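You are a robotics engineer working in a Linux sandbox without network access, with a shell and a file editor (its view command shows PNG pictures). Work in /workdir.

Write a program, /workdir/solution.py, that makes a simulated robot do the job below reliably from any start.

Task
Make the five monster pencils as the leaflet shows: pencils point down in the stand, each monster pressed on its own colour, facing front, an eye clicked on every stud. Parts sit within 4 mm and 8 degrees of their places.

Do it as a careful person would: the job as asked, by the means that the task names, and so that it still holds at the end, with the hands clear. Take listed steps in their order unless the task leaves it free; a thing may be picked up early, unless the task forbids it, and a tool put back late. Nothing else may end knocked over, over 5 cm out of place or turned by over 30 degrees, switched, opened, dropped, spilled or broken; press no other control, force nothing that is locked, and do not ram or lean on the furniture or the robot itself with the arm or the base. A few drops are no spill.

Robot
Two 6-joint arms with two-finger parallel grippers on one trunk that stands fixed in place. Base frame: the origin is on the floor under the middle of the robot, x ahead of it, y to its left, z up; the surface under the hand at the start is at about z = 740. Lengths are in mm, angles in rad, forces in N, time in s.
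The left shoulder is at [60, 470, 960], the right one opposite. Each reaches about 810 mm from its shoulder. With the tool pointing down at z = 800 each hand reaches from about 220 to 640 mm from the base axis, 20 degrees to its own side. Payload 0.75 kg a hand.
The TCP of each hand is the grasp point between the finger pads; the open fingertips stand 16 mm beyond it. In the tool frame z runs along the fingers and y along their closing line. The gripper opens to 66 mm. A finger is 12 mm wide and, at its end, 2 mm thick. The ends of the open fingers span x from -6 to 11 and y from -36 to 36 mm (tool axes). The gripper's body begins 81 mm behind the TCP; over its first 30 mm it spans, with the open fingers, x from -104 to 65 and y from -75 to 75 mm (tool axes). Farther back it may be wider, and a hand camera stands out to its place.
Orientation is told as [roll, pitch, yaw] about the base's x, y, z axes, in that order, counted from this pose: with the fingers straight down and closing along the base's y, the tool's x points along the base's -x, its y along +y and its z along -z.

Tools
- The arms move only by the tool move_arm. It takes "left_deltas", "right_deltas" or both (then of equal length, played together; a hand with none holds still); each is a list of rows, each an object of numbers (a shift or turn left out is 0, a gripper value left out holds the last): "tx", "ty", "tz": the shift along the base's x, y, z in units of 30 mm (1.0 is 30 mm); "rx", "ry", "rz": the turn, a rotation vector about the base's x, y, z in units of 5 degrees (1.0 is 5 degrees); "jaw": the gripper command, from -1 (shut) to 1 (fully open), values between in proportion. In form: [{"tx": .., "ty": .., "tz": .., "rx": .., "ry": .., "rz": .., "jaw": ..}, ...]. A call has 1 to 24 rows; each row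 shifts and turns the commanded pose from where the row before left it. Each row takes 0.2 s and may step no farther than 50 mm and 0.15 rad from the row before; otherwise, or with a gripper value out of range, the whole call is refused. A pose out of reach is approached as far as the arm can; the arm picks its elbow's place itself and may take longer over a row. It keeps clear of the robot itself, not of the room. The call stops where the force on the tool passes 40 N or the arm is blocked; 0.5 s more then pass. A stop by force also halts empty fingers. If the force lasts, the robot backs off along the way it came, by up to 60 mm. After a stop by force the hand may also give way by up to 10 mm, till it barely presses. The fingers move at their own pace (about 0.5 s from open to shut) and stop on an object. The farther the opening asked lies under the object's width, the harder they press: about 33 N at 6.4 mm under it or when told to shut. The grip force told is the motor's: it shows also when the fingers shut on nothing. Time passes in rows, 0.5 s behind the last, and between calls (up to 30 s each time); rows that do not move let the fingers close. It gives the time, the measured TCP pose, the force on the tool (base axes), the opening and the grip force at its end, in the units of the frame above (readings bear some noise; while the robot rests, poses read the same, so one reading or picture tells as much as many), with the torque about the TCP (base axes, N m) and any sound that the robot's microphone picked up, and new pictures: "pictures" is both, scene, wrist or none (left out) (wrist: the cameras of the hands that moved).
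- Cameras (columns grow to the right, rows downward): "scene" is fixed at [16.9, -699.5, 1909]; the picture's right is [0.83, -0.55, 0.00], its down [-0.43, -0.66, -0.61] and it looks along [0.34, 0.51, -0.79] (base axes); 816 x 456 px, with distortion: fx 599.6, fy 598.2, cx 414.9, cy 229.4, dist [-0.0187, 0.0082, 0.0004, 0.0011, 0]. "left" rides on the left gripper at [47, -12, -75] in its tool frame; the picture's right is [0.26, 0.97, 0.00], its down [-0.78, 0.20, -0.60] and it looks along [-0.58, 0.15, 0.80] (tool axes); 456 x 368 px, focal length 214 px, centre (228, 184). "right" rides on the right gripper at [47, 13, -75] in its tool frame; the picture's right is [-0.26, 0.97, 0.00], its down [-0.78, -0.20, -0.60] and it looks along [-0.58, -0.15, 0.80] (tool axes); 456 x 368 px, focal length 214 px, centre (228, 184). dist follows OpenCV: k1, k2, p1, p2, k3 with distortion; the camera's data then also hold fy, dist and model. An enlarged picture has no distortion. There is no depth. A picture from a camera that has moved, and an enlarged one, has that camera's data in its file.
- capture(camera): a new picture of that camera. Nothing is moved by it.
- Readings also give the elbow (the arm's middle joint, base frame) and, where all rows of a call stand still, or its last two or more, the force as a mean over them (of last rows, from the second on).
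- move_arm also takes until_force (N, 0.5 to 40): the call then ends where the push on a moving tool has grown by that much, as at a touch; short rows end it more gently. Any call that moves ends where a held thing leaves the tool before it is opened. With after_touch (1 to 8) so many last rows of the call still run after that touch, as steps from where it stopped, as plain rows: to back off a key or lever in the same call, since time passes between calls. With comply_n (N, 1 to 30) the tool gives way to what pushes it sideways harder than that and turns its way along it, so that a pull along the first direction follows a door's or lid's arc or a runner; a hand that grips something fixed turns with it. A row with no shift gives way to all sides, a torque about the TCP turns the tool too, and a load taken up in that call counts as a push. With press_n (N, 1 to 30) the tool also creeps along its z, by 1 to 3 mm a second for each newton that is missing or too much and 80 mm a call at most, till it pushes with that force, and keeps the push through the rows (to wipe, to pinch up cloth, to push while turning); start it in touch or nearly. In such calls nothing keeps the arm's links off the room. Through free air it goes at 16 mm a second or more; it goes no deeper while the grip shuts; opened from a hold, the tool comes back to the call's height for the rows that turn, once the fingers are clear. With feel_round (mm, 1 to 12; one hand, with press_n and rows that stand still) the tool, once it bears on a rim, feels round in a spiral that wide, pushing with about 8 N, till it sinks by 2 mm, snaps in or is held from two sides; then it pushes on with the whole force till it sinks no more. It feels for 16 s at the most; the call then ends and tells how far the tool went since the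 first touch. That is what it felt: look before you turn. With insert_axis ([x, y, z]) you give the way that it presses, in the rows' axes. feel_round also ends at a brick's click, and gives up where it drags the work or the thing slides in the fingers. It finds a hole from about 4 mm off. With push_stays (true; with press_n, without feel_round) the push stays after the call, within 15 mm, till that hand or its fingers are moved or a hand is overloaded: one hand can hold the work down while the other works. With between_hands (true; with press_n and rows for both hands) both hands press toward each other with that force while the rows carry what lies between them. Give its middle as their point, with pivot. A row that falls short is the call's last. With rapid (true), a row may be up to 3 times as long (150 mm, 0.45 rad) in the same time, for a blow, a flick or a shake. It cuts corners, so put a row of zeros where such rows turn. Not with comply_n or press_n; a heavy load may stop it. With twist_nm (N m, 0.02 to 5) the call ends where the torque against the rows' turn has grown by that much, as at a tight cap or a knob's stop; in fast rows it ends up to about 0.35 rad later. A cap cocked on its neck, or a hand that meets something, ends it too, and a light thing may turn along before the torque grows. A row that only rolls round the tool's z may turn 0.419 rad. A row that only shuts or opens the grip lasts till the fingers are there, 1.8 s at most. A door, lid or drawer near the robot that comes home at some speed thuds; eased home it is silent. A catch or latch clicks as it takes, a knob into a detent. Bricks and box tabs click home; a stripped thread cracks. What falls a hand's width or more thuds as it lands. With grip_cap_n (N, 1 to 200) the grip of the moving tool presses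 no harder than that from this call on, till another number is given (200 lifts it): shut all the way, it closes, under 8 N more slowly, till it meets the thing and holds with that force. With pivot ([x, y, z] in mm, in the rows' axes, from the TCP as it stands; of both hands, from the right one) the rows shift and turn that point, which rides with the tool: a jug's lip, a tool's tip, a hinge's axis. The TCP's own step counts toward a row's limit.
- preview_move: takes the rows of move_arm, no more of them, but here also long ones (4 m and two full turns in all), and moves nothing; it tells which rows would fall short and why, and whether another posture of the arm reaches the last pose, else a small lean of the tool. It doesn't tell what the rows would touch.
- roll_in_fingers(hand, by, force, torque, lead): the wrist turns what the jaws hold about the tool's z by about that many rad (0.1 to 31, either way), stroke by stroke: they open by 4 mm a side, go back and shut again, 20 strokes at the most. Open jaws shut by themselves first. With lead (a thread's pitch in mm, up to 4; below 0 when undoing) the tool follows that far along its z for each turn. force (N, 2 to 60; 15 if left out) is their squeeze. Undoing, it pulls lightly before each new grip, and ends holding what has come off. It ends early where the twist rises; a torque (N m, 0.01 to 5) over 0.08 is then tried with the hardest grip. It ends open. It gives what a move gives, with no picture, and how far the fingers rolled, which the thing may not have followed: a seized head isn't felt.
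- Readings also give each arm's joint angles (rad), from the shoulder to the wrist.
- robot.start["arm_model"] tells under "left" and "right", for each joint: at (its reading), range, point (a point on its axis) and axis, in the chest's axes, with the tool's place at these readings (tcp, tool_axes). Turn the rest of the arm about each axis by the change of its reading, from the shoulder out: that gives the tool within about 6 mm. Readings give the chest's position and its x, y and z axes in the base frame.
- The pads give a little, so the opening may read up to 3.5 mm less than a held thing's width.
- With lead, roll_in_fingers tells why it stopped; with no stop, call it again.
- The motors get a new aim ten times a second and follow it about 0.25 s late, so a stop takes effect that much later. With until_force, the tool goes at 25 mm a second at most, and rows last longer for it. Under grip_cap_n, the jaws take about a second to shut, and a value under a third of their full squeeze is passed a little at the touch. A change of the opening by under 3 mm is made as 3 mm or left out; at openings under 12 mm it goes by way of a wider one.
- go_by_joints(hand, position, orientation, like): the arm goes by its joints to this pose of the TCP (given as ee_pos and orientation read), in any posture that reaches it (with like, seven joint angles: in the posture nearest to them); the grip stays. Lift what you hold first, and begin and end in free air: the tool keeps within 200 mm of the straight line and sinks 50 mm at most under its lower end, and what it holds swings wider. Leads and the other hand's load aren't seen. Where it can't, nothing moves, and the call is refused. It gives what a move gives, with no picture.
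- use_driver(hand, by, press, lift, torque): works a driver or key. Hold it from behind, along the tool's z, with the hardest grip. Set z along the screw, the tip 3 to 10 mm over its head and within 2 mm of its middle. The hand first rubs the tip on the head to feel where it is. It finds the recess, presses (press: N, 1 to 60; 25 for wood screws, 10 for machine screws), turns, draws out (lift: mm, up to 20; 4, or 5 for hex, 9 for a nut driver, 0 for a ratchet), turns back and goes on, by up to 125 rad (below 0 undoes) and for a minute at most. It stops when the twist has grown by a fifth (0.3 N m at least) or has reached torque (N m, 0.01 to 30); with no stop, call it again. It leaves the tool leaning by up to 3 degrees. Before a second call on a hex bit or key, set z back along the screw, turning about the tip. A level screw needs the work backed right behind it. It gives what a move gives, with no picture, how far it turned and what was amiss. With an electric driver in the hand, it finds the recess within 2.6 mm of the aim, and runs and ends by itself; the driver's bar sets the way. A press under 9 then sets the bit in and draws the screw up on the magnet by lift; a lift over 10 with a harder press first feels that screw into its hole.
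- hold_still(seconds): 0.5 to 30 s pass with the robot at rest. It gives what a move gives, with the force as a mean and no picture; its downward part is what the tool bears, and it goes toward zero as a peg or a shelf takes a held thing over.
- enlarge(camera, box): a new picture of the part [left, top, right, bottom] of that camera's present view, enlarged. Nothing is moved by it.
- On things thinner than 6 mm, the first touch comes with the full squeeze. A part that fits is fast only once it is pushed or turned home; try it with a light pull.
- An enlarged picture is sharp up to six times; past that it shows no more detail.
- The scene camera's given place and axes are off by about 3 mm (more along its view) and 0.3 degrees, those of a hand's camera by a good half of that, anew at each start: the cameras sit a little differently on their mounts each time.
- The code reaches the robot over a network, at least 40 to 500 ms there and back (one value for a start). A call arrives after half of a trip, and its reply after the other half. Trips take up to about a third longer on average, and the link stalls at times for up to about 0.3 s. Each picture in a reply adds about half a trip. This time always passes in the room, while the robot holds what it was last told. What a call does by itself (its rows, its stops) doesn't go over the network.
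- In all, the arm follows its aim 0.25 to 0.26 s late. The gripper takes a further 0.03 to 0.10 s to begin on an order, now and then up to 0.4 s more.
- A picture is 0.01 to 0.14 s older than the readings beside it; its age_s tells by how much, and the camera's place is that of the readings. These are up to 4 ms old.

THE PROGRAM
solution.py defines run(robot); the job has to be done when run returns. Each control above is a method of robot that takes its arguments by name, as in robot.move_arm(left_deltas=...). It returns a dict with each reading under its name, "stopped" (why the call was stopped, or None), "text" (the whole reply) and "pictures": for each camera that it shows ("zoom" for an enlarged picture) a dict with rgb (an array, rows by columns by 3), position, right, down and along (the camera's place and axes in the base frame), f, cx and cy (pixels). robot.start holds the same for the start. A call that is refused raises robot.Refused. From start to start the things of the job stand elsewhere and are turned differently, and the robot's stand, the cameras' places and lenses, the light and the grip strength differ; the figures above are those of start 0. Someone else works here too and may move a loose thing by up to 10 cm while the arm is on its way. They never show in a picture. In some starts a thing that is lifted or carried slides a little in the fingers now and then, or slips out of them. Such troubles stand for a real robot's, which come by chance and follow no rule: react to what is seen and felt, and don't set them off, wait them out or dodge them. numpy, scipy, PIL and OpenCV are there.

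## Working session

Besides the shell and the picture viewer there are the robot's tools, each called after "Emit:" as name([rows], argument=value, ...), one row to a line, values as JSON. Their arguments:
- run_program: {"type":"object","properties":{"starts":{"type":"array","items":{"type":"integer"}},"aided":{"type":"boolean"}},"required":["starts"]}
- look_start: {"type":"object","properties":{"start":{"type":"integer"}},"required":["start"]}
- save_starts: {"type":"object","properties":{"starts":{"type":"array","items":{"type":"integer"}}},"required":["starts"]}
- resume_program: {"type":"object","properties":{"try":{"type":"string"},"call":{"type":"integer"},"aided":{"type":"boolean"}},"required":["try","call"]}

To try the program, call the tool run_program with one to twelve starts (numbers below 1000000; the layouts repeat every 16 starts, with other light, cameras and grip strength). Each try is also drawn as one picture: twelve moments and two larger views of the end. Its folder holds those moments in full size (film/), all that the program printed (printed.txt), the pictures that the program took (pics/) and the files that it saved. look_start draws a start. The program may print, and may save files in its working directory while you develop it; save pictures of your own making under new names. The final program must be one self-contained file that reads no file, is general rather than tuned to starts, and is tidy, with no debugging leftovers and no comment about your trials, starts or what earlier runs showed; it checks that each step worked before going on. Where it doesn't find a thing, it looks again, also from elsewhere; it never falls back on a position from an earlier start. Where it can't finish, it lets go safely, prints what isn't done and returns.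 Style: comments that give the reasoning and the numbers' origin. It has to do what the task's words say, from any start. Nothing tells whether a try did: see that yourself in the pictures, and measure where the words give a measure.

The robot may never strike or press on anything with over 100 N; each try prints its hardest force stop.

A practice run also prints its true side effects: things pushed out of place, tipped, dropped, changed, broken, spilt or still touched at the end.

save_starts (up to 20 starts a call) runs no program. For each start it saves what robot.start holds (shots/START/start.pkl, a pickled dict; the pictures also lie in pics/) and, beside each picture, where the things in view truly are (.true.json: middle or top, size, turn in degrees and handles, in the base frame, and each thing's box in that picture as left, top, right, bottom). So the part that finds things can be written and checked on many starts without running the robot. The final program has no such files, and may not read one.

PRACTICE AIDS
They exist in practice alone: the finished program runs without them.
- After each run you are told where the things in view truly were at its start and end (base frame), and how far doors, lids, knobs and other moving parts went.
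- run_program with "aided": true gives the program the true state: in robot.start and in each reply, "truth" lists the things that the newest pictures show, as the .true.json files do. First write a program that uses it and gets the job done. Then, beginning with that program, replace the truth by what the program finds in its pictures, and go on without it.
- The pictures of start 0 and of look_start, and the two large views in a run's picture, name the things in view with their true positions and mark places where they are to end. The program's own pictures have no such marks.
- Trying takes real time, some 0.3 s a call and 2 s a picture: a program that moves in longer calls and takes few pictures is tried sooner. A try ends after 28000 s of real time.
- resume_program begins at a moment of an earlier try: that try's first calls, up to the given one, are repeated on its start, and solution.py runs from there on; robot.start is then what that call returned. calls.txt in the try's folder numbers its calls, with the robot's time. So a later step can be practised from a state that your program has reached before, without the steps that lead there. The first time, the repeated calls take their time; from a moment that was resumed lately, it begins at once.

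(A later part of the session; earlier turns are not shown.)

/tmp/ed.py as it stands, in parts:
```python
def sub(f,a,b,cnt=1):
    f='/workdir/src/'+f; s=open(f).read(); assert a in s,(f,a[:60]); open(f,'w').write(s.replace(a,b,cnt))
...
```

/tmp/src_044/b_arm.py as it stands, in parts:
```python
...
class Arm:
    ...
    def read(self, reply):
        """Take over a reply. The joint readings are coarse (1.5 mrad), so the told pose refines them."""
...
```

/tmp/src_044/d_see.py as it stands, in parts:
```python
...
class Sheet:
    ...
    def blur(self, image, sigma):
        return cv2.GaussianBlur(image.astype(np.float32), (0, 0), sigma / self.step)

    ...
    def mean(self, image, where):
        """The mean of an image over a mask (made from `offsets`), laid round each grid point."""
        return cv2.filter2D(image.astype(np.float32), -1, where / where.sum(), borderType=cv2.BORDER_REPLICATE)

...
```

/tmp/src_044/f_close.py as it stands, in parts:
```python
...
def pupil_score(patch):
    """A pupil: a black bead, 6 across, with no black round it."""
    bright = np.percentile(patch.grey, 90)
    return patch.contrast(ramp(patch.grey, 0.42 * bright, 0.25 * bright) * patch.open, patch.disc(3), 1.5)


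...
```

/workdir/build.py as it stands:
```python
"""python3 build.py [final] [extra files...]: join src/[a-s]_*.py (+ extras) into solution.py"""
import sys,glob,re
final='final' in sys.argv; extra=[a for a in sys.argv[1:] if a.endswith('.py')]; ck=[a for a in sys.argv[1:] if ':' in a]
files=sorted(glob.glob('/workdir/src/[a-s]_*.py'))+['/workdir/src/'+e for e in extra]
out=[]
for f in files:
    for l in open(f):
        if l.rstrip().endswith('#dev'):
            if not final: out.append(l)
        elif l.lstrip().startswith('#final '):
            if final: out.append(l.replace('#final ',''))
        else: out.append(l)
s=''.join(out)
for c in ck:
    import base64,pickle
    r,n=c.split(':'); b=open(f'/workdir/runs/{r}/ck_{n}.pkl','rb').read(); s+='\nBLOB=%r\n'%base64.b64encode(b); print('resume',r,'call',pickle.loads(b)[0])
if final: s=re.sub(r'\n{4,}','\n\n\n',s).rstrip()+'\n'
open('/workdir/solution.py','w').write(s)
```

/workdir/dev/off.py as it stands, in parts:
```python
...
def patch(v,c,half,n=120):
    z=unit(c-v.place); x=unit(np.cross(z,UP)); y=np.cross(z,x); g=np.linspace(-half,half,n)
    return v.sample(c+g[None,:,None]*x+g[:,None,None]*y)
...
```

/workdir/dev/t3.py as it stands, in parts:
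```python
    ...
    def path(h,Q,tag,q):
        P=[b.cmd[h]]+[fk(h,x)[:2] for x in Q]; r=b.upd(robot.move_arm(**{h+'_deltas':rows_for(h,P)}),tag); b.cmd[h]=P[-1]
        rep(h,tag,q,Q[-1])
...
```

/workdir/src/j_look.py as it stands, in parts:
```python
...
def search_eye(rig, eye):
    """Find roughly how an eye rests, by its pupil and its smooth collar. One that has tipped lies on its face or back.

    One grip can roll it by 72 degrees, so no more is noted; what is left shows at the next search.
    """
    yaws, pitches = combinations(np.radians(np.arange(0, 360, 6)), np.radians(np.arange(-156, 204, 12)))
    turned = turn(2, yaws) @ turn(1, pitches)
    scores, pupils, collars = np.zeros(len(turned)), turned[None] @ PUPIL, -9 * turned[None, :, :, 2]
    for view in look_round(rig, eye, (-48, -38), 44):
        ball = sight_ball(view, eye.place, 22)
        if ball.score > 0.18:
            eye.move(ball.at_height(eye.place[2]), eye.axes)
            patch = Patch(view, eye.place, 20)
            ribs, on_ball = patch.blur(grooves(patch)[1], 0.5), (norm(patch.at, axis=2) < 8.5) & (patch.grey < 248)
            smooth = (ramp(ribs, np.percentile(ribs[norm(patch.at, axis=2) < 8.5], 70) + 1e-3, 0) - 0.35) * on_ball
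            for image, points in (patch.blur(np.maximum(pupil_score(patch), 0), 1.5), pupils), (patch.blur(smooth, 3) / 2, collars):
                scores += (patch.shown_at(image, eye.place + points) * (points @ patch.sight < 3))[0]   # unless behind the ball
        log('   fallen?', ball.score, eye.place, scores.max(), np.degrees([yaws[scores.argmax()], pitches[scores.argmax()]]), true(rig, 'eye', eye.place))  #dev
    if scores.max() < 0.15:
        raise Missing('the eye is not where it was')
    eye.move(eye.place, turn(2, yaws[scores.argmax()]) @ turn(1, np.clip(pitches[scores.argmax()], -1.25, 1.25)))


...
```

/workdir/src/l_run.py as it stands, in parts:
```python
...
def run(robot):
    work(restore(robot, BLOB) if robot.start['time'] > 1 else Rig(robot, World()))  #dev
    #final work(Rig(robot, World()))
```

```bash
cd /workdir && python3 - <<'E'
exec(open('/workdir/dev/ed.py').read())
sub('j_look.py',"""            for image, points in (patch.blur(np.maximum(pupil_score(patch), 0), 1.5), pupils), (patch.blur(smooth, 3) / 2, collars):
""","""            black = np.maximum(pupil_score(patch), 0)
            for image, points in (patch.blur(black, 1.5), pupils), (patch.blur(smooth, 3) / 2, collars):
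""")
E
python3 build.py && (for n in 1 4; do (timeout 500 python3 dev/fake2.py $n > /tmp/f$n.out 2>&1 &) ; done; sleep 5; while pgrep -f fake2.py >/dev/null; do sleep 3; done; cat /tmp/f1.out /tmp/f4.out; grep -hE "turned|square|TROUBLE|Traceback|CLICK" /tmp/fake1.txt /tmp/fake4.txt | tail -60 | cut -c1-140)
```

```text
The five monster pencils are made.
1 calls 1126 sim 3062 pics 230 cpu 129 undone 0
The five monster pencils are made.
4 calls 1206 sim 3233 pics 241 cpu 157 undone 0
   CLICK [  0.7  -0.6 -26.8]
   CLICK [  0.4   0.8 -27.3]
   CLICK [  0.5   0.4 -30.2]
   CLICK [  0.6   0.5 -28.6]
   CLICK [  0.7  -0.3 -28.4]
   CLICK [ 0.1 -0.1 -8.3]
   turned 9.74 monster 9.92 scores 1.0 1.0 1.0 None
    square [-0.2  0.2 -1.7] [0.2 0.2 0. ] lag -7.93 None
   CLICK [-0.2  0.2 -6.3]
   turned 9.74 monster 18.2 scores 1.0 1.0 1.0 None
    square [-0.  0. -0.] [ 0.  0. -0.] lag 0.36 None
   CLICK [ 0.1 -0.1 -7.9]
   turned -9.74 monster -9.72 scores 1.0 1.0 1.0 None
    square [-0.  0. -0.] [ 0.  0. -0.] lag 0.31 None
   CLICK [ 0.  0. -6.]
   turned -9.74 monster -17.99 scores 1.0 1.0 1.0 None
    square [-0.  -0.  -0.3] [-0.  0.  0.] lag -10.47 None
   CLICK [-0.   0.1 -5.4]
   CLICK [ 0.1  0.1 -8.1]
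   turned 9.74 monster 10.26 scores 1.0 1.0 1.0 None
    square [ 0.2 -0.2 -0. ] [-0.  0. -0.] lag -11.98 None
   CLICK [ 0.1  0.1 -8.6]
   turned 9.74 monster 18.54 scores 1.0 1.0 1.0 None
    square [-0. -0. -0.] [-0.  0. -0.] lag -12.16 None
   CLICK [ 0.   0.  -4.7]
   CLICK [  1.4   0.4 -30. ]
   CLICK [  0.7  -0.8 -30.1]
   CLICK [  0.8   0.4 -28.5]
   CLICK [  0.4   0.4 -29.5]
   CLICK [  0.4   0.3 -26.6]
   CLICK [ 0.1 -0.1 -6.3]
   turned 9.74 monster 10.47 scores 1.0 1.0 1.0 None
    square [-0.4  0.3 -0.5] [ 0.1  0.1 -0. ] lag 0.45 None
   CLICK [ 0.1 -0.1 -8.6]
   turned 9.74 monster 18.75 scores 1.0 1.0 1.0 None
    square [-0.  0. -0.] [ 0.  0. -0.] lag 0.47 None
   CLICK [ 0.  -0.  -5.1]
   turned 9.74 monster 9.08 scores 1.0 1.0 1.0 None
    square [-0.  0. -0.] [ 0.  0. -0.] lag 0.42 None
   CLICK [ 0.1 -0.1 -8.4]
   turned 9.74 monster 17.36 scores 1.0 1.0 1.0 None
    square [ 0.   0.1 -0. ] [ 0. -0. -0.] lag -14.39 None
   CLICK [ 0.  -0.1 -5.8]
   CLICK [ 0.1 -0.1 -8.3]
   turned 9.74 monster 9.77 scores 1.0 1.0 1.0 None
    square [-0.  0. -0.] [ 0.  0. -0.] lag 0.35 None
   CLICK [ 0.1 -0.1 -7.8]
   turned -9.74 monster -1.43 scores 1.0 1.0 1.0 None
    square [-0.  0. -0.] [0. 0. 0.] lag -11.89 None
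   CLICK [ 0.1 -0.1 -8.5]
```

```bash
cd /workdir && for d in runs/021* runs/022* runs/026* runs/040* runs/043* runs/044*; do python3 - "$d" <<'E'
import sys,os,glob,time
d=sys.argv[1]; fs=[os.path.join(r,f) for r,_,F in os.walk(d) for f in F]
t=sorted(os.stat(f).st_mtime for f in fs)
import subprocess
b=subprocess.run(['stat','-c','%W',d+'/o.txt'],capture_output=True,text=True).stdout.strip()
f=lambda x: time.strftime('%d %H:%M:%S',time.gmtime(x))
print(d,len(fs),f(t[0]),f(t[len(t)//4]),f(t[-1]),b and f(int(b)))
E
done; nproc; free -g | head -2; df -h /workdir | tail -1
```

```text
runs/021_start1 120 01 00:00:00 01 00:00:00 25 17:40:47 25 17:35:08
runs/021_start13 118 01 00:00:00 01 00:00:00 25 17:40:55 25 17:35:45
runs/021_start14 122 01 00:00:00 01 00:00:00 25 17:41:03 25 17:35:11
runs/021_start4 116 01 00:00:00 01 00:00:00 25 17:40:51 25 17:35:36
runs/021_start6 118 01 00:00:00 01 00:00:00 25 17:40:12 25 17:35:11
runs/021_start8 128 01 00:00:00 01 00:00:00 25 17:41:46 25 17:35:12
runs/022_start20 80 01 00:00:00 01 00:00:00 25 17:50:50 25 17:47:19
runs/022_start23 80 01 00:00:00 01 00:00:00 25 17:50:01 25 17:47:00
runs/022_start27 80 01 00:00:00 01 00:00:00 25 17:50:14 25 17:47:00
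runs/022_start30 80 01 00:00:00 01 00:00:00 25 17:50:48 25 17:47:22
runs/022_start31 80 01 00:00:00 01 00:00:00 25 17:50:50 25 17:47:24
runs/022_start34 80 01 00:00:00 01 00:00:00 25 17:50:34 25 17:47:00
runs/022_start44 80 01 00:00:00 01 00:00:00 25 17:50:47 25 17:47:22
runs/022_start8 80 01 00:00:00 01 00:00:00 25 17:50:39 25 17:47:00
runs/026_start11 120 01 00:00:00 01 00:00:00 25 19:14:58 25 19:03:27
runs/026_start14 108 01 00:00:00 01 00:00:00 25 19:10:39 25 19:03:51
runs/026_start15 180 01 00:00:00 01 00:00:00 25 19:26:01 25 19:03:27
runs/026_start2 180 01 00:00:00 01 00:00:00 25 19:23:32 25 19:03:45
runs/026_start5 114 01 00:00:00 01 00:00:00 25 19:12:50 25 19:03:27
runs/026_start9 178 01 00:00:00 01 00:00:00 25 19:24:30 25 19:03:25
runs/040_start160 682 01 00:00:00 01 00:00:00 26 06:23:49 26 05:19:10
runs/040_start165 698 01 00:00:00 01 00:00:00 26 06:21:13 26 05:19:14
runs/040_start167 714 01 00:00:00 01 00:00:00 26 06:24:41 26 05:19:14
runs/040_start171 692 01 00:00:00 01 00:00:00 26 06:20:52 26 05:19:14
runs/043_start209 1115 01 00:00:00 01 00:00:00 26 08:44:31 26 07:20:31
runs/043_start210 778 01 00:00:00 01 00:00:00 26 08:08:44 26 07:20:27
runs/043_start214 888 01 00:00:00 01 00:00:00 26 08:22:58 26 07:20:30
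runs/043_start223 819 01 00:00:00 01 00:00:00 26 08:16:09 26 07:20:27
runs/044_start230 772 01 00:00:00 01 00:00:00 26 09:57:34 26 09:00:54
runs/044_start239 695 01 00:00:00 01 00:00:00 26 09:56:17 26 09:00:53
2
               total        used        free      shared  buff/cache   available
Mem:               3           0           3           0           0           3
/dev/vda        252G   12G   71G  14% /
```

```bash
cd /workdir && ls runs/*/D.pkl | tail -3; sed -n 12,40p dev/off.py | cut -c1-200; ls -la runs/044_start239 | head -30; ls runs/044_start239/pics | head -5; head -5 runs/044_start239/calls.txt | cut -c1-200
```

```text
runs/020_start4/D.pkl
runs/020_start6/D.pkl
runs/020_start8/D.pkl
def mk(d):
    v=View.__new__(View); v.__dict__.update(d); return v
def views_of(r): return [mk(d) for n,d in pickle.load(open(f'/tmp/{r}.pkl','rb'))]
def loadv(run):
    L=[]
    with open(f'/workdir/runs/{run}/views.pkl','rb') as f:
        while 1:
            try: L.append(mk(pickle.load(f)))
            except EOFError: break
    return L
def patch(v,c,half,n=120):
    z=unit(c-v.place); x=unit(np.cross(z,UP)); y=np.cross(z,x); g=np.linspace(-half,half,n)
    return v.sample(c+g[None,:,None]*x+g[:,None,None]*y)
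def save(ims,n,f='/tmp/a.png'): cv2.imwrite(f,grid([np.ascontiguousarray(i[...,::-1]) if i.ndim==3 else i for i in ims],n))
def survey_views(run): return [mk({**d,'arm':n}) for n,d in pickle.load(open(f'/workdir/runs/{run}/survey.pkl','rb'))]
SHIFT={0:(0,0),8:(0,0),10:(0,0),12:(0,0),1:(-50,0),3:(-50,0),2:(-50,50),4:(-100,150),5:(0,50),6:(-50,100),14:(-50,100),7:(-100,0),9:(-100,0),11:(0,100),13:(0,100),15:(-100,100)}
TP=dict(purple=233,red=271,blue=309,green=347,orange=385); TM=dict(green=(530,-242,-81),orange=(530,-317,-93),purple=(615,-205,-90),red=(615,-280,-85),blue=(615,-355,-104))
def surveyed(run):
    S,cal,marks,T=pickle.load(open(f'/workdir/runs/{run}/S.pkl','rb')); n=int(run.split('start')[1]); rig=Rig(FakeRobot(n),World())
    for a,(o,m) in zip(rig.arms,cal): a.offset,a.mount=o,m
    return rig,[(rig.arms[nm=='right'],r,p) for nm,r,p in S],marks,T,np.r_[SHIFT[n%16],0]
R22=['022_start%d'%n for n in (8,20,23,27,30,31,34,44)]
def top(m): return np.ascontiguousarray(np.clip(m,0,255).astype(np.uint8).swapaxes(0,1)[::-1,::-1])
def prep(r):
    rig,shots,marks,T,d=surveyed(r)
    for arm in rig.arms:
        V=[a.view(p,q) for a,q,p in shots if a is arm][:6]
        m=Mosaic(V,np.array([440.,100-200*arm.side,749]),(120,200),8); px=m.rgb[m.seen&(m.value<250)]; b=px[:,2]/px[:,0]; g=np.median((px/px.mean(1,keepdims=True))[b>np.median(b)],0); arm.balance=1/g
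    return [a.view(p,q) for a,q,p in shots],marks,T,d
total 192040
drwxr-xr-x  4 agent agent      4096 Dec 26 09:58 .
drwxr-xr-x 99 agent agent      4096 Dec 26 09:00 ..
-rw-r--r--  1 agent agent     44880 Jan  1  1970 calls.txt
-rw-r--r--  1 agent agent      8639 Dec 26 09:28 ck_1036.pkl
-rw-r--r--  1 agent agent      8639 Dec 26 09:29 ck_1043.pkl
-rw-r--r--  1 agent agent      8738 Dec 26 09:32 ck_1167.pkl
-rw-r--r--  1 agent agent      8738 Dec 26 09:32 ck_1174.pkl
-rw-r--r--  1 agent agent      8182 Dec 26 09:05 ck_135.pkl
-rw-r--r--  1 agent agent      8837 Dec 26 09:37 ck_1381.pkl
-rw-r--r--  1 agent agent      8837 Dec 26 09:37 ck_1388.pkl
-rw-r--r--  1 agent agent      8182 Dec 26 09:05 ck_139.pkl
-rw-r--r--  1 agent agent      8832 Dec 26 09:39 ck_1443.pkl
-rw-r--r--  1 agent agent      8827 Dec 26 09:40 ck_1508.pkl
-rw-r--r--  1 agent agent      8822 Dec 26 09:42 ck_1569.pkl
-rw-r--r--  1 agent agent      8817 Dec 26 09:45 ck_1635.pkl
-rw-r--r--  1 agent agent      8958 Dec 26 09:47 ck_1715.pkl
-rw-r--r--  1 agent agent      8812 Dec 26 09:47 ck_1720.pkl
-rw-r--r--  1 agent agent      8807 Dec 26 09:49 ck_1787.pkl
-rw-r--r--  1 agent agent      8802 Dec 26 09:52 ck_1894.pkl
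-rw-r--r--  1 agent agent      8182 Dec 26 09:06 ck_192.pkl
-rw-r--r--  1 agent agent      8182 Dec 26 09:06 ck_196.pkl
-rw-r--r--  1 agent agent      8698 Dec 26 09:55 ck_1998.pkl
-rw-r--r--  1 agent agent      8698 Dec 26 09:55 ck_2004.pkl
-rw-r--r--  1 agent agent      8698 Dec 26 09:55 ck_2010.pkl
-rw-r--r--  1 agent agent      8698 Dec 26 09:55 ck_2016.pkl
-rw-r--r--  1 agent agent      8698 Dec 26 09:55 ck_2022.pkl
-rw-r--r--  1 agent agent      8182 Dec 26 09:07 ck_245.pkl
-rw-r--r--  1 agent agent      8182 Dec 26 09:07 ck_249.pkl
-rw-r--r--  1 agent agent      8183 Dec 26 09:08 ck_294.pkl
000_left.json
000_left.png
000_right.json
000_right.png
000_scene.json
1 5.4 s move_arm
2 9.8 s move_arm
3 15.2 s move_arm
4 16.1 s move_arm
5 19.1 s move_arm
```

```bash
cd /workdir && python3 build.py final && python3 /tmp/lint.py; python3 -c "
import ast; exec(compile(open('solution.py').read(),'s','exec')); print('ok', run)"; cp solution.py /tmp/final_045.py; cp -r src /tmp/src_045; sed -n 1,16p solution.py; tail -50 solution.py; free -m | head -2
```

```text
unused top run
ok <function run at 0x7f430e0d3a60>
"""Make the five monster pencils: pencils into the stand, monsters onto them, eyes onto the studs.

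Lengths are in mm, angles in rad unless a name or comment says degrees, all in the base frame.
"""
import itertools
from collections import defaultdict
from typing import NamedTuple

import cv2
import numpy as np
from scipy.sparse import coo_matrix
from scipy.sparse.csgraph import connected_components
from scipy.spatial.transform import Rotation

# ---------------------------------------------------------------- geometry

    for action, arm in itertools.product((back_off, empty), rig.arms):
        action(arm)
    if rig.world.surveyed and (missing or rig.failures % 3 == 0):
        survey_again(rig)


def finish(rig):
    """Leave the hands empty and drawn back, as far as that can be done."""
    for arm in rig.arms:
        for action in back_off, empty, Arm.park:
            try:
                action(arm)
            except SETBACKS as trouble:
                print('While finishing:', trouble)


def work(rig):
    """Take step after step. After trouble a step is tried again in another way, twelve times at the most.

    A part that was felt or heard to go home holds up the rest for four failed looks at the most.
    """
    failed, troubles, unproven = defaultdict(list), [], []
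    while rig.failures < 12 and len(troubles) < 60 and undone(rig.world):
        try:
            if rig.failures:
                recover(rig, isinstance(troubles[-1], Missing))
            if not rig.world.surveyed:
                first_survey(rig)
            step, part, _ = task = undone(rig.world)[0]
            rig.failed, rig.grips = failed[step, part], []
            if rig.failures < 4 or step not in (check_pencil, turn_front, check_finished):
                step(rig, part)
            else:
                part.checked, part.finished = True, step is check_finished
                unproven += [task] * part.finished
            rig.failed.clear()
        except SETBACKS as trouble:
            print('Trouble:', trouble)
            troubles.append(trouble)
            rig.failed.append(rig.grips)
            rig.grips = []
    finish(rig)
    for _, part, words in unproven + undone(rig.world):
        print('Not done: the %s %s.' % (part, words))
    if not unproven + undone(rig.world):
        print('The five monster pencils are made.')


def run(robot):
    work(Rig(robot, World()))
               total        used        free      shared  buff/cache   available
Mem:            3984         381        3391          13         466        3603
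```

Emit:
run_program(starts=[1008,1025,1042,1060,1077,1095], aided=false)

```text
start 1008: the program ran to its end; ended at 4474 s after 1901 calls; force stops 0; side effects: none; picture: runs/045_start1008/film.png
truly, at the start (base frame, mm): class pencil middle [507.0, 347.0, 767.0], turned -90.0 degrees; class pencil middle [507.0, 233.0, 767.0], turned -90.0 degrees; class pencil middle [507.0, 385.0, 767.0], turned -90.0 degrees; class pencil middle [507.0, 309.0, 767.0], turned -90.0 degrees; class pencil middle [507.0, 271.0, 767.0], turned -90.0 degrees; knitted monster middle [530.0, -242.0, 792.0], turned -81.0 degrees; snap-on eye middle [442.0, -101.0, 758.0], turned -98.0 degrees; knitted monster middle [615.0, -205.0, 792.0], turned -90.0 degrees; snap-on eye middle [432.0, -172.0, 758.0], turned -107.0 degrees; snap-on eye middle [432.0, -223.0, 758.0], turned -126.0 degrees; knitted monster middle [530.0, -317.0, 792.0], turned -93.0 degrees; snap-on eye middle [432.0, -276.0, 758.0], turned -97.0 degrees; snap-on eye middle [377.0, -145.0, 758.0], turned -126.0 degrees; knitted monster middle [615.0, -355.0, 792.0], turned -104.0 degrees; snap-on eye middle [377.0, -199.0, 758.0], turned -50.0 degrees; knitted monster middle [615.0, -280.0, 792.0], turned -85.0 degrees
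truly, at the end (base frame, mm): class pencil middle [526.0, 149.0, 842.0], turned -68.0 degrees; class pencil middle [522.0, 83.0, 842.0], turned 176.0 degrees; class pencil middle [528.0, 18.0, 842.0], turned -90.0 degrees; class pencil middle [528.0, -44.0, 842.0], turned -90.0 degrees; class pencil middle [524.0, -110.0, 842.0], turned -149.0 degrees; knitted monster middle [529.0, 144.0, 929.0], turned -91.0 degrees; snap-on eye middle [529.0, 142.0, 961.0], turned -88.0 degrees; knitted monster middle [519.0, 78.0, 929.0], turned -86.0 degrees; snap-on eye middle [516.0, 87.0, 961.0], turned -89.0 degrees; snap-on eye middle [536.0, 25.0, 961.0], turned -95.0 degrees; knitted monster middle [534.0, 15.0, 929.0], turned -95.0 degrees; snap-on eye middle [535.0, 3.0, 960.0], turned -91.0 degrees; snap-on eye middle [517.0, 65.0, 960.0], turned -85.0 degrees; knitted monster middle [534.0, -41.0, 929.0], turned -94.0 degrees; snap-on eye middle [535.0, -40.0, 960.0], turned -96.0 degrees; knitted monster middle [526.0, -107.0, 929.0], turned -89.0 degrees
Trouble: the thing at [402. -18. 797.] is not as expected
Trouble: the green monster is not where it was
Trouble: the purple monster has slid in the fingers
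The five monster pencils are made.

start 1025: the program ran to its end; ended at 4461 s after 1984 calls; force stops 0; side effects: none; picture: runs/045_start1025/film.png
truly, at the start (base frame, mm): class pencil middle [457.0, 347.0, 767.0], turned -90.0 degrees; class pencil middle [457.0, 233.0, 767.0], turned -90.0 degrees; class pencil middle [457.0, 385.0, 767.0], turned -90.0 degrees; class pencil middle [457.0, 309.0, 767.0], turned -90.0 degrees; class pencil middle [457.0, 271.0, 767.0], turned -90.0 degrees; knitted monster middle [480.0, -242.0, 792.0], turned -81.0 degrees; snap-on eye middle [382.0, -120.0, 758.0], turned -65.0 degrees; knitted monster middle [565.0, -205.0, 792.0], turned -90.0 degrees; snap-on eye middle [382.0, -172.0, 758.0], turned -107.0 degrees; snap-on eye middle [382.0, -223.0, 758.0], turned -126.0 degrees; knitted monster middle [480.0, -317.0, 792.0], turned -93.0 degrees; snap-on eye middle [382.0, -276.0, 758.0], turned -97.0 degrees; snap-on eye middle [327.0, -145.0, 758.0], turned -126.0 degrees; knitted monster middle [565.0, -355.0, 792.0], turned -104.0 degrees; snap-on eye middle [327.0, -199.0, 758.0], turned -50.0 degrees; knitted monster middle [565.0, -280.0, 792.0], turned -85.0 degrees
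truly, at the end (base frame, mm): class pencil middle [478.0, 150.0, 842.0], turned -90.0 degrees; class pencil middle [478.0, 88.0, 842.0], turned -87.0 degrees; class pencil middle [478.0, 22.0, 842.0], turned -90.0 degrees; class pencil middle [474.0, -42.0, 842.0], turned -120.0 degrees; class pencil middle [474.0, -116.0, 842.0], turned -120.0 degrees; knitted monster middle [484.0, 147.0, 929.0], turned -86.0 degrees; snap-on eye middle [486.0, 146.0, 960.0], turned -89.0 degrees; knitted monster middle [484.0, 91.0, 929.0], turned -92.0 degrees; snap-on eye middle [486.0, 37.0, 960.0], turned -90.0 degrees; snap-on eye middle [485.0, 103.0, 960.0], turned -92.0 degrees; knitted monster middle [484.0, 25.0, 929.0], turned -91.0 degrees; snap-on eye middle [485.0, 15.0, 961.0], turned -84.0 degrees; snap-on eye middle [484.0, 81.0, 961.0], turned -87.0 degrees; knitted monster middle [475.0, -36.0, 929.0], turned -88.0 degrees; snap-on eye middle [475.0, -34.0, 961.0], turned -83.0 degrees; knitted monster middle [473.0, -122.0, 929.0], turned -88.0 degrees
Trouble: the purple monster has slid in the fingers
Trouble: the thing at [462.  88. 928.] is not as expected
Trouble: the eye is not where it was
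Trouble: the eye is not where it was
The five monster pencils are made.

start 1042: the program ran to its end; ended at 3692 s after 1728 calls; force stops 0; side effects: none; picture: runs/045_start1042/film.png
truly, at the start (base frame, mm): class pencil middle [457.0, 397.0, 767.0], turned -90.0 degrees; class pencil middle [457.0, 283.0, 767.0], turned -90.0 degrees; class pencil middle [457.0, 435.0, 767.0], turned -90.0 degrees; class pencil middle [457.0, 359.0, 767.0], turned -90.0 degrees; class pencil middle [457.0, 321.0, 767.0], turned -90.0 degrees; knitted monster middle [480.0, -192.0, 792.0], turned -81.0 degrees; snap-on eye middle [382.0, -70.0, 758.0], turned -65.0 degrees; knitted monster middle [565.0, -155.0, 792.0], turned -90.0 degrees; snap-on eye middle [382.0, -122.0, 758.0], turned -107.0 degrees; snap-on eye middle [382.0, -173.0, 758.0], turned -126.0 degrees; knitted monster middle [480.0, -267.0, 792.0], turned -93.0 degrees; snap-on eye middle [382.0, -226.0, 758.0], turned -97.0 degrees; snap-on eye middle [311.0, -95.0, 758.0], turned -150.0 degrees; knitted monster middle [565.0, -305.0, 792.0], turned -104.0 degrees; snap-on eye middle [327.0, -149.0, 758.0], turned -50.0 degrees; knitted monster middle [565.0, -230.0, 792.0], turned -85.0 degrees
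truly, at the end (base frame, mm): class pencil middle [471.0, 200.0, 842.0], turned -90.0 degrees; class pencil middle [479.0, 134.0, 842.0], turned -90.0 degrees; class pencil middle [471.0, 68.0, 842.0], turned -90.0 degrees; class pencil middle [471.0, 2.0, 842.0], turned -90.0 degrees; class pencil middle [474.0, -59.0, 842.0], turned -120.0 degrees; knitted monster middle [464.0, 197.0, 929.0], turned -91.0 degrees; snap-on eye middle [487.0, 119.0, 960.0], turned -87.0 degrees; knitted monster middle [485.0, 131.0, 929.0], turned -90.0 degrees; snap-on eye middle [486.0, 140.0, 961.0], turned -85.0 degrees; snap-on eye middle [461.0, 74.0, 961.0], turned -96.0 degrees; knitted monster middle [464.0, 65.0, 929.0], turned -93.0 degrees; snap-on eye middle [461.0, 196.0, 960.0], turned -90.0 degrees; knitted monster middle [464.0, -2.0, 929.0], turned -91.0 degrees; snap-on eye middle [460.0, 53.0, 960.0], turned -87.0 degrees; knitted monster middle [472.0, -52.0, 929.0], turned -90.0 degrees; red jumper middle [483.0, -599.0, 767.0], its own corners (two of the hem, then the upper outer ends) [[492.0, -506.0, 745.0], [535.0, -711.0, 742.0], [472.0, -620.0, 741.0], [460.0, -607.0, 741.0]], the middle of its top edge [555.0, -624.0, 742.0], 15% lying open
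Trouble: the thing at [329.  24. 797.] is not as expected
Trouble: the purple monster is not where it was
The five monster pencils are made.

start 1060: the program ran to its end; ended at 4048 s after 1751 calls; force stops 0; side effects: none; picture: runs/045_start1060/film.png
truly, at the start (base frame, mm): class pencil middle [407.0, 497.0, 767.0], turned -90.0 degrees; class pencil middle [407.0, 383.0, 767.0], turned -90.0 degrees; class pencil middle [407.0, 535.0, 767.0], turned -90.0 degrees; class pencil middle [407.0, 459.0, 767.0], turned -90.0 degrees; class pencil middle [407.0, 421.0, 767.0], turned -90.0 degrees; knitted monster middle [430.0, -92.0, 792.0], turned -81.0 degrees; snap-on eye middle [332.0, 30.0, 758.0], turned -65.0 degrees; knitted monster middle [515.0, -55.0, 792.0], turned -90.0 degrees; snap-on eye middle [332.0, -22.0, 758.0], turned -107.0 degrees; snap-on eye middle [336.0, -62.0, 758.0], turned -25.0 degrees; knitted monster middle [430.0, -167.0, 792.0], turned -93.0 degrees; snap-on eye middle [348.0, -141.0, 758.0], turned 70.0 degrees; snap-on eye middle [277.0, 5.0, 758.0], turned -126.0 degrees; knitted monster middle [515.0, -205.0, 792.0], turned -104.0 degrees; snap-on eye middle [277.0, -49.0, 758.0], turned -50.0 degrees; knitted monster middle [515.0, -130.0, 792.0], turned -85.0 degrees
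truly, at the end (base frame, mm): class pencil middle [427.0, 305.0, 842.0], turned -60.0 degrees; class pencil middle [429.0, 234.0, 842.0], turned -90.0 degrees; class pencil middle [428.0, 171.0, 842.0], turned -89.0 degrees; class pencil middle [420.0, 102.0, 842.0], turned -90.0 degrees; class pencil middle [427.0, 39.0, 842.0], turned -90.0 degrees; knitted monster middle [430.0, 312.0, 929.0], turned -90.0 degrees; snap-on eye middle [436.0, 219.0, 960.0], turned -92.0 degrees; knitted monster middle [435.0, 231.0, 929.0], turned -89.0 degrees; snap-on eye middle [430.0, 314.0, 960.0], turned -89.0 degrees; snap-on eye middle [433.0, 165.0, 961.0], turned -95.0 degrees; knitted monster middle [433.0, 174.0, 929.0], turned -94.0 degrees; snap-on eye middle [434.0, 32.0, 961.0], turned -89.0 degrees; snap-on eye middle [436.0, 240.0, 961.0], turned -89.0 degrees; knitted monster middle [413.0, 99.0, 929.0], turned -91.0 degrees; snap-on eye middle [434.0, 186.0, 960.0], turned -94.0 degrees; knitted monster middle [434.0, 42.0, 929.0], turned -93.0 degrees
Trouble: the orange monster has slid in the fingers
The five monster pencils are made.

start 1077: the program ran to its end; ended at 4993 s after 2252 calls; force stops 0; side effects: none; picture: runs/045_start1077/film.png
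truly, at the start (base frame, mm): class pencil middle [507.0, 397.0, 767.0], turned -90.0 degrees; class pencil middle [507.0, 283.0, 767.0], turned -90.0 degrees; class pencil middle [507.0, 435.0, 767.0], turned -90.0 degrees; class pencil middle [507.0, 359.0, 767.0], turned -90.0 degrees; class pencil middle [507.0, 321.0, 767.0], turned -90.0 degrees; knitted monster middle [530.0, -192.0, 792.0], turned -81.0 degrees; snap-on eye middle [419.0, -56.0, 758.0], turned 112.0 degrees; knitted monster middle [615.0, -155.0, 792.0], turned -90.0 degrees; snap-on eye middle [432.0, -122.0, 758.0], turned -107.0 degrees; snap-on eye middle [432.0, -173.0, 758.0], turned -126.0 degrees; knitted monster middle [530.0, -267.0, 792.0], turned -93.0 degrees; snap-on eye middle [432.0, -226.0, 758.0], turned -97.0 degrees; snap-on eye middle [377.0, -95.0, 758.0], turned -126.0 degrees; knitted monster middle [615.0, -305.0, 792.0], turned -104.0 degrees; snap-on eye middle [377.0, -149.0, 758.0], turned -50.0 degrees; knitted monster middle [615.0, -230.0, 792.0], turned -85.0 degrees
truly, at the end (base frame, mm): class pencil middle [525.0, 200.0, 842.0], turned -89.0 degrees; class pencil middle [525.0, 138.0, 842.0], turned -89.0 degrees; class pencil middle [526.0, 68.0, 842.0], turned -89.0 degrees; class pencil middle [527.0, 6.0, 842.0], turned -89.0 degrees; class pencil middle [522.0, -58.0, 842.0], turned -118.0 degrees; knitted monster middle [531.0, 197.0, 929.0], turned -86.0 degrees; snap-on eye middle [532.0, 152.0, 960.0], turned -86.0 degrees; knitted monster middle [532.0, 141.0, 929.0], turned -85.0 degrees; snap-on eye middle [534.0, 131.0, 961.0], turned -87.0 degrees; snap-on eye middle [534.0, 53.0, 960.0], turned -86.0 degrees; knitted monster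 middle [533.0, 65.0, 929.0], turned -89.0 degrees; snap-on eye middle [532.0, 196.0, 960.0], turned -86.0 degrees; knitted monster middle [533.0, 8.0, 929.0], turned -92.0 degrees; snap-on eye middle [534.0, 75.0, 961.0], turned -88.0 degrees; knitted monster middle [519.0, -52.0, 929.0], turned -90.0 degrees; snap-on eye middle [517.0, -61.0, 961.0], turned -87.0 degrees
Trouble: the green monster does not click onto its pencil
Trouble: the thing at [ 425. -121.  754.] is not as expected
Trouble: the eye is not where it was
The five monster pencils are made.

start 1095: the program ran to its end; ended at 4030 s after 1795 calls; force stops 0; side effects: none; picture: runs/045_start1095/film.png
truly, at the start (base frame, mm): class pencil middle [407.0, 347.0, 767.0], turned -90.0 degrees; class pencil middle [407.0, 233.0, 767.0], turned -90.0 degrees; class pencil middle [407.0, 385.0, 767.0], turned -90.0 degrees; class pencil middle [407.0, 309.0, 767.0], turned -90.0 degrees; class pencil middle [407.0, 271.0, 767.0], turned -90.0 degrees; knitted monster middle [430.0, -242.0, 792.0], turned -81.0 degrees; snap-on eye middle [332.0, -108.0, 758.0], turned 106.0 degrees; knitted monster middle [515.0, -205.0, 792.0], turned -90.0 degrees; snap-on eye middle [332.0, -172.0, 758.0], turned -107.0 degrees; snap-on eye middle [332.0, -223.0, 758.0], turned -126.0 degrees; knitted monster middle [430.0, -317.0, 792.0], turned -93.0 degrees; snap-on eye middle [336.0, -296.0, 758.0], turned -109.0 degrees; snap-on eye middle [277.0, -145.0, 758.0], turned -126.0 degrees; knitted monster middle [515.0, -355.0, 792.0], turned -104.0 degrees; snap-on eye middle [277.0, -199.0, 758.0], turned -50.0 degrees; knitted monster middle [515.0, -280.0, 792.0], turned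 -85.0 degrees
truly, at the end (base frame, mm): class pencil middle [428.0, 150.0, 842.0], turned -91.0 degrees; class pencil middle [428.0, 88.0, 842.0], turned -88.0 degrees; class pencil middle [426.0, -113.0, 842.0], turned -150.0 degrees; knitted monster middle [435.0, 147.0, 929.0], turned -86.0 degrees; snap-on eye middle [434.0, 81.0, 961.0], turned -95.0 degrees; knitted monster middle [433.0, 91.0, 929.0], turned -94.0 degrees; snap-on eye middle [436.0, 146.0, 961.0], turned -84.0 degrees; snap-on eye middle [436.0, 25.0, 961.0], turned -93.0 degrees; snap-on eye middle [434.0, 3.0, 960.0], turned -95.0 degrees; snap-on eye middle [434.0, -127.0, 960.0], turned -87.0 degrees; knitted monster middle [433.0, -41.0, 929.0], turned -90.0 degrees; snap-on eye middle [435.0, 102.0, 960.0], turned -93.0 degrees; knitted monster middle [433.0, -115.0, 929.0], turned -89.0 degrees; snap-on eye middle [434.0, -105.0, 961.0], turned -89.0 degrees; red jumper middle [433.0, -649.0, 767.0], its own corners (two of the hem, then the upper outer ends) [[442.0, -556.0, 745.0], [485.0, -761.0, 742.0], [422.0, -670.0, 741.0], [410.0, -657.0, 741.0]], the middle of its top edge [505.0, -674.0, 742.0], 15% lying open
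Trouble: the purple monster has slid in the fingers
The five monster pencils are made.
```

```bash
cd /workdir; ls runs/045_start1008/film | tail -4; ls runs/045_start1008/pics | tail -6; cat runs/045_start1008/pics/$(ls runs/045_start1008/pics | grep json | tail -1); cat > /tmp/last.py <<'E'
import sys,glob,cv2,numpy as np,re
rows=[]
for d in sys.argv[1:]:
    fs=sorted(glob.glob(d+'/pics/*.png'),key=lambda f:int(re.search(r'/(\d+)_',f[f.rfind('/'):]).group(1)))
    ims=[cv2.resize(cv2.imread(f),(190,153),interpolation=cv2.INTER_AREA) for f in fs[-10:]]
    cv2.putText(ims[0],d.split('start')[1],(3,14),0,.5,(0,0,255),2)
    rows.append(np.hstack(ims))
cv2.imwrite('/tmp/last.png',np.vstack(rows))
E
python3 /tmp/last.py runs/045_start*
```

```text
08_2722s.png
09_3345s.png
10_3905s.png
11_4474s.png
991_zoom.json
991_zoom.png
996_zoom.json
996_zoom.png
998_zoom.json
998_zoom.png
{"position": [349.0, -319.2, 926.8], "right": [0.2376, 0.9704, 0.0423], "down": [0.7145, -0.2042, 0.6692], "along": [0.658, -0.1288, -0.7419], "f": 636.7, "cx": 107.8, "cy": 86.1, "age_s": 0.071}
```

View /tmp/last.png

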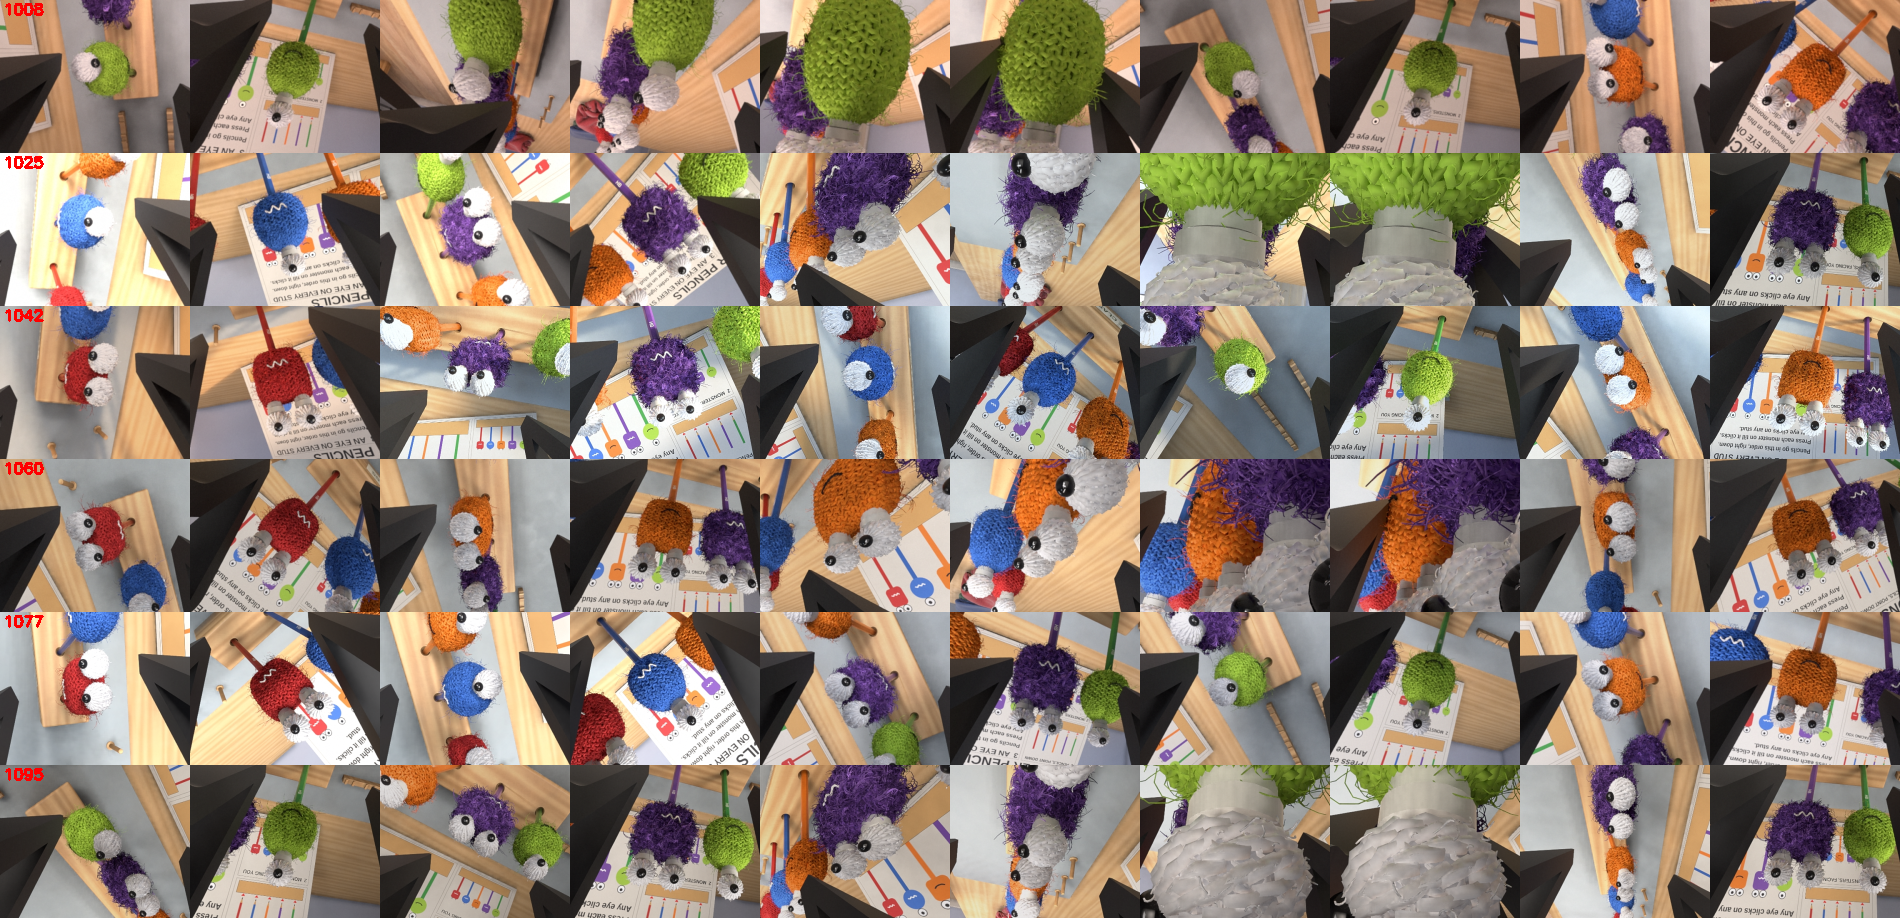

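```bash
cd /workdir && cat > /tmp/end.py <<'E'
import sys,glob,cv2,numpy as np,re
rows=[]
for d in sys.argv[1:]:
    f=sorted(glob.glob(d+'/film/*.png'))[-1]; sc=cv2.imread(f); h,w=sc.shape[:2]
    sc=cv2.resize(sc[int(.12*h):int(.92*h),int(.33*w):int(.80*w)],(300,290),interpolation=cv2.INTER_CUBIC)
    cv2.putText(sc,d.split('start')[1],(3,14),0,.5,(0,0,255),2)
    fs=sorted(glob.glob(d+'/pics/*_zoom.png'),key=lambda f:int(re.search(r'/(\d+)_',f[f.rfind('/'):]).group(1)))[-70:]
    red=[]
    for f in fs:
        im=cv2.imread(f); H,W=im.shape[:2]; c=cv2.cvtColor(im[H//4:3*H//4,W//4:3*W//4],cv2.COLOR_BGR2HSV).astype(int)
        if (((c[...,0]<4)|(c[...,0]>172))&(c[...,1]>130)).mean()>0.09: red.append(cv2.resize(im,(360,290)))
    rows.append(np.hstack([sc]+red[-2:]))
rows+= [rows[0]*0]*(len(rows)%2)
cv2.imwrite('/tmp/end.png',np.vstack([np.hstack(rows[i:i+2]) for i in range(0,len(rows),2)]))
E
python3 /tmp/end.py runs/045_start*
```

```text
(no output)
```

View /tmp/end.png

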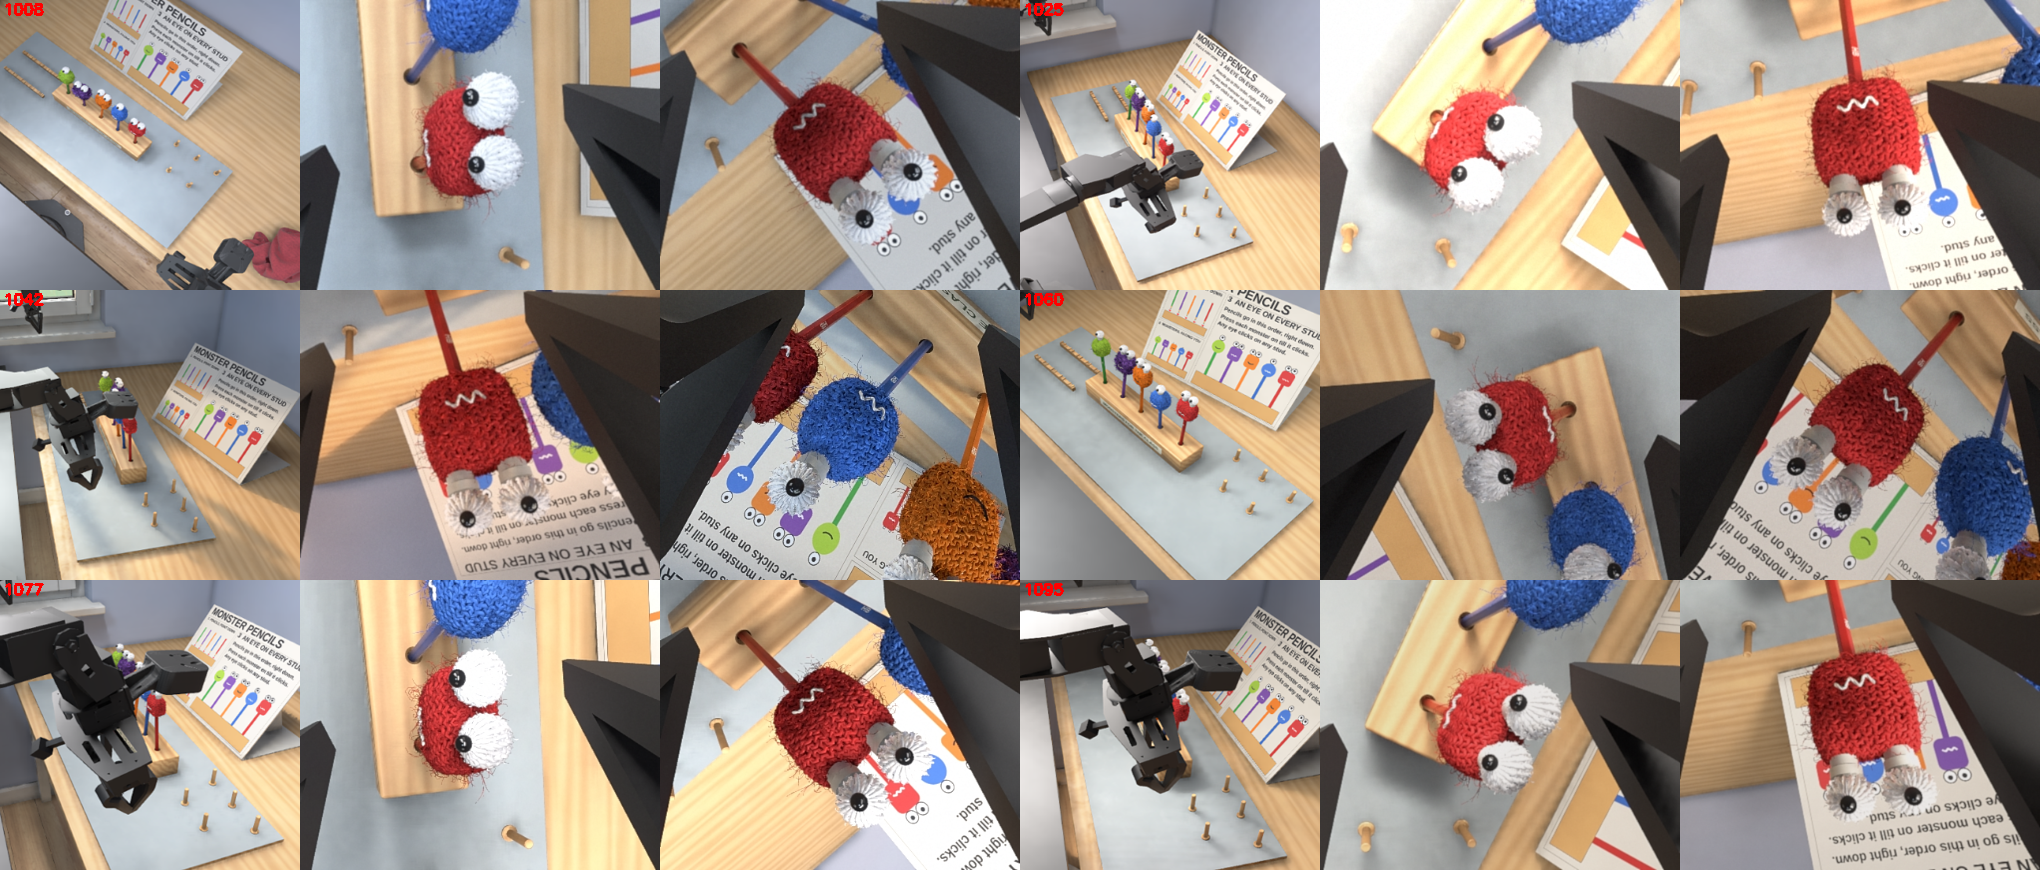

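```bash
cd /workdir && ls start0 start0/pics shots/0 shots/0/pics; cat shots/0/pics/000_scene.true.json | head -c 2500; python3 - <<'E'
import cv2
a=cv2.imread('/workdir/start0/pics/000_scene.png'); print(a.shape)
f=cv2.imread('/workdir/runs/045_start1060/film.png'); print(f.shape)
b=cv2.resize(a[40:300,250:650],None,fx=3,fy=3,interpolation=cv2.INTER_CUBIC)
cv2.imwrite('/tmp/a.png',b)
cv2.imwrite('/tmp/b.png',cv2.resize(f[620:900,150:550],None,fx=3.5,fy=3.5,interpolation=cv2.INTER_CUBIC))
E
```

```text
shots/0:
pics
start.pkl

shots/0/pics:
000_left.json
000_left.png
000_left.true.json
000_right.json
000_right.png
000_right.true.json
000_scene.json
000_scene.png
000_scene.true.json

start0:
pics

start0/pics:
000_left.json
000_left.png
000_right.json
000_right.png
000_scene.json
000_scene.png
{"time_s": 0.0, "things": [{"name": "class pencil", "centre": [507.0, 347.0, 767.0], "size": [8.0, 7.0, 175.0], "yaw": -90.0, "tilt": 90, "foot_top_z": [763.0, 770.0], "box": [327, 143, 383, 169]}, {"name": "class pencil", "centre": [507.0, 233.0, 767.0], "size": [8.0, 7.0, 175.0], "yaw": -90.0, "tilt": 90, "foot_top_z": [763.0, 770.0], "box": [348, 167, 406, 196]}, {"name": "class pencil", "centre": [507.0, 385.0, 767.0], "size": [8.0, 7.0, 175.0], "yaw": -90.0, "tilt": 90, "foot_top_z": [763.0, 770.0], "box": [320, 134, 376, 161]}, {"name": "class pencil", "centre": [507.0, 309.0, 767.0], "size": [8.0, 7.0, 175.0], "yaw": -90.0, "tilt": 90, "foot_top_z": [763.0, 770.0], "box": [334, 150, 390, 178]}, {"name": "class pencil", "centre": [507.0, 271.0, 767.0], "size": [8.0, 7.0, 175.0], "yaw": -90.0, "tilt": 90, "foot_top_z": [763.0, 770.0], "box": [340, 159, 398, 187]}, {"name": "knitted monster", "centre": [530.0, -242.0, 792.0], "size": [45.0, 39.0, 54.0], "yaw": -81.0, "tilt": 0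, "foot_top_z": [765.0, 819.0], "box": [485, 293, 511, 319]}, {"name": "snap-on eye", "centre": [442.0, -101.0, 758.0], "size": [19.0, 21.0, 19.0], "yaw": -98.0, "tilt": 0, "foot_top_z": [749.0, 768.0], "box": [424, 281, 433, 291]}, {"name": "knitted monster", "centre": [615.0, -205.0, 792.0], "size": [45.0, 32.0, 54.0], "yaw": -90.0, "tilt": 0, "foot_top_z": [765.0, 819.0], "box": [505, 262, 531, 290]}, {"name": "snap-on eye", "centre": [432.0, -172.0, 758.0], "size": [19.0, 21.0, 19.0], "yaw": -107.0, "tilt": 0, "foot_top_z": [749.0, 768.0], "box": [438, 306, 448, 316]}, {"name": "snap-on eye", "centre": [432.0, -223.0, 758.0], "size": [19.0, 21.0, 19.0], "yaw": -126.0, "tilt": 0, "foot_top_z": [749.0, 768.0], "box": [452, 324, 462, 333]}, {"name": "knitted monster", "centre": [530.0, -317.0, 792.0], "size": [46.0, 32.0, 54.0], "yaw": -93.0, "tilt": 0, "foot_top_z": [765.0, 819.0], "box": [509, 316, 533, 345]}, {"name": "snap-on eye", "centre": [432.0, -276.0, 758.0], "size": [19.0, 21.0, 19.0], "yaw": -97.0, "tilt": 0, "foot_top_z": [749.0, 768.0], "box": [467, 341, 477, 351]}, {"name": "snap-on eye", "centre": [377.0, -145.0, 758.0], "size": [19.0, 21.0, 19.0], "yaw": -126.0, "tilt": 0, "foot_top_z": [749.0, 768.0], "box": [411, 310, 421, 319]}, {"name": "knitted monster", "centre": [615.0, -355.0, 792.0], "size": [45.0, 39.0, 54.0], "yaw": -104.0, "tilt": 0, "foot_top_z": [765.0, 819.0], "box": [552, 312, 576, 340]}, {"name": "snap-on eye", "centre": [377.0, -199.0, 758.0], "(456, 816, 3)
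(1000, 1280, 3)
```

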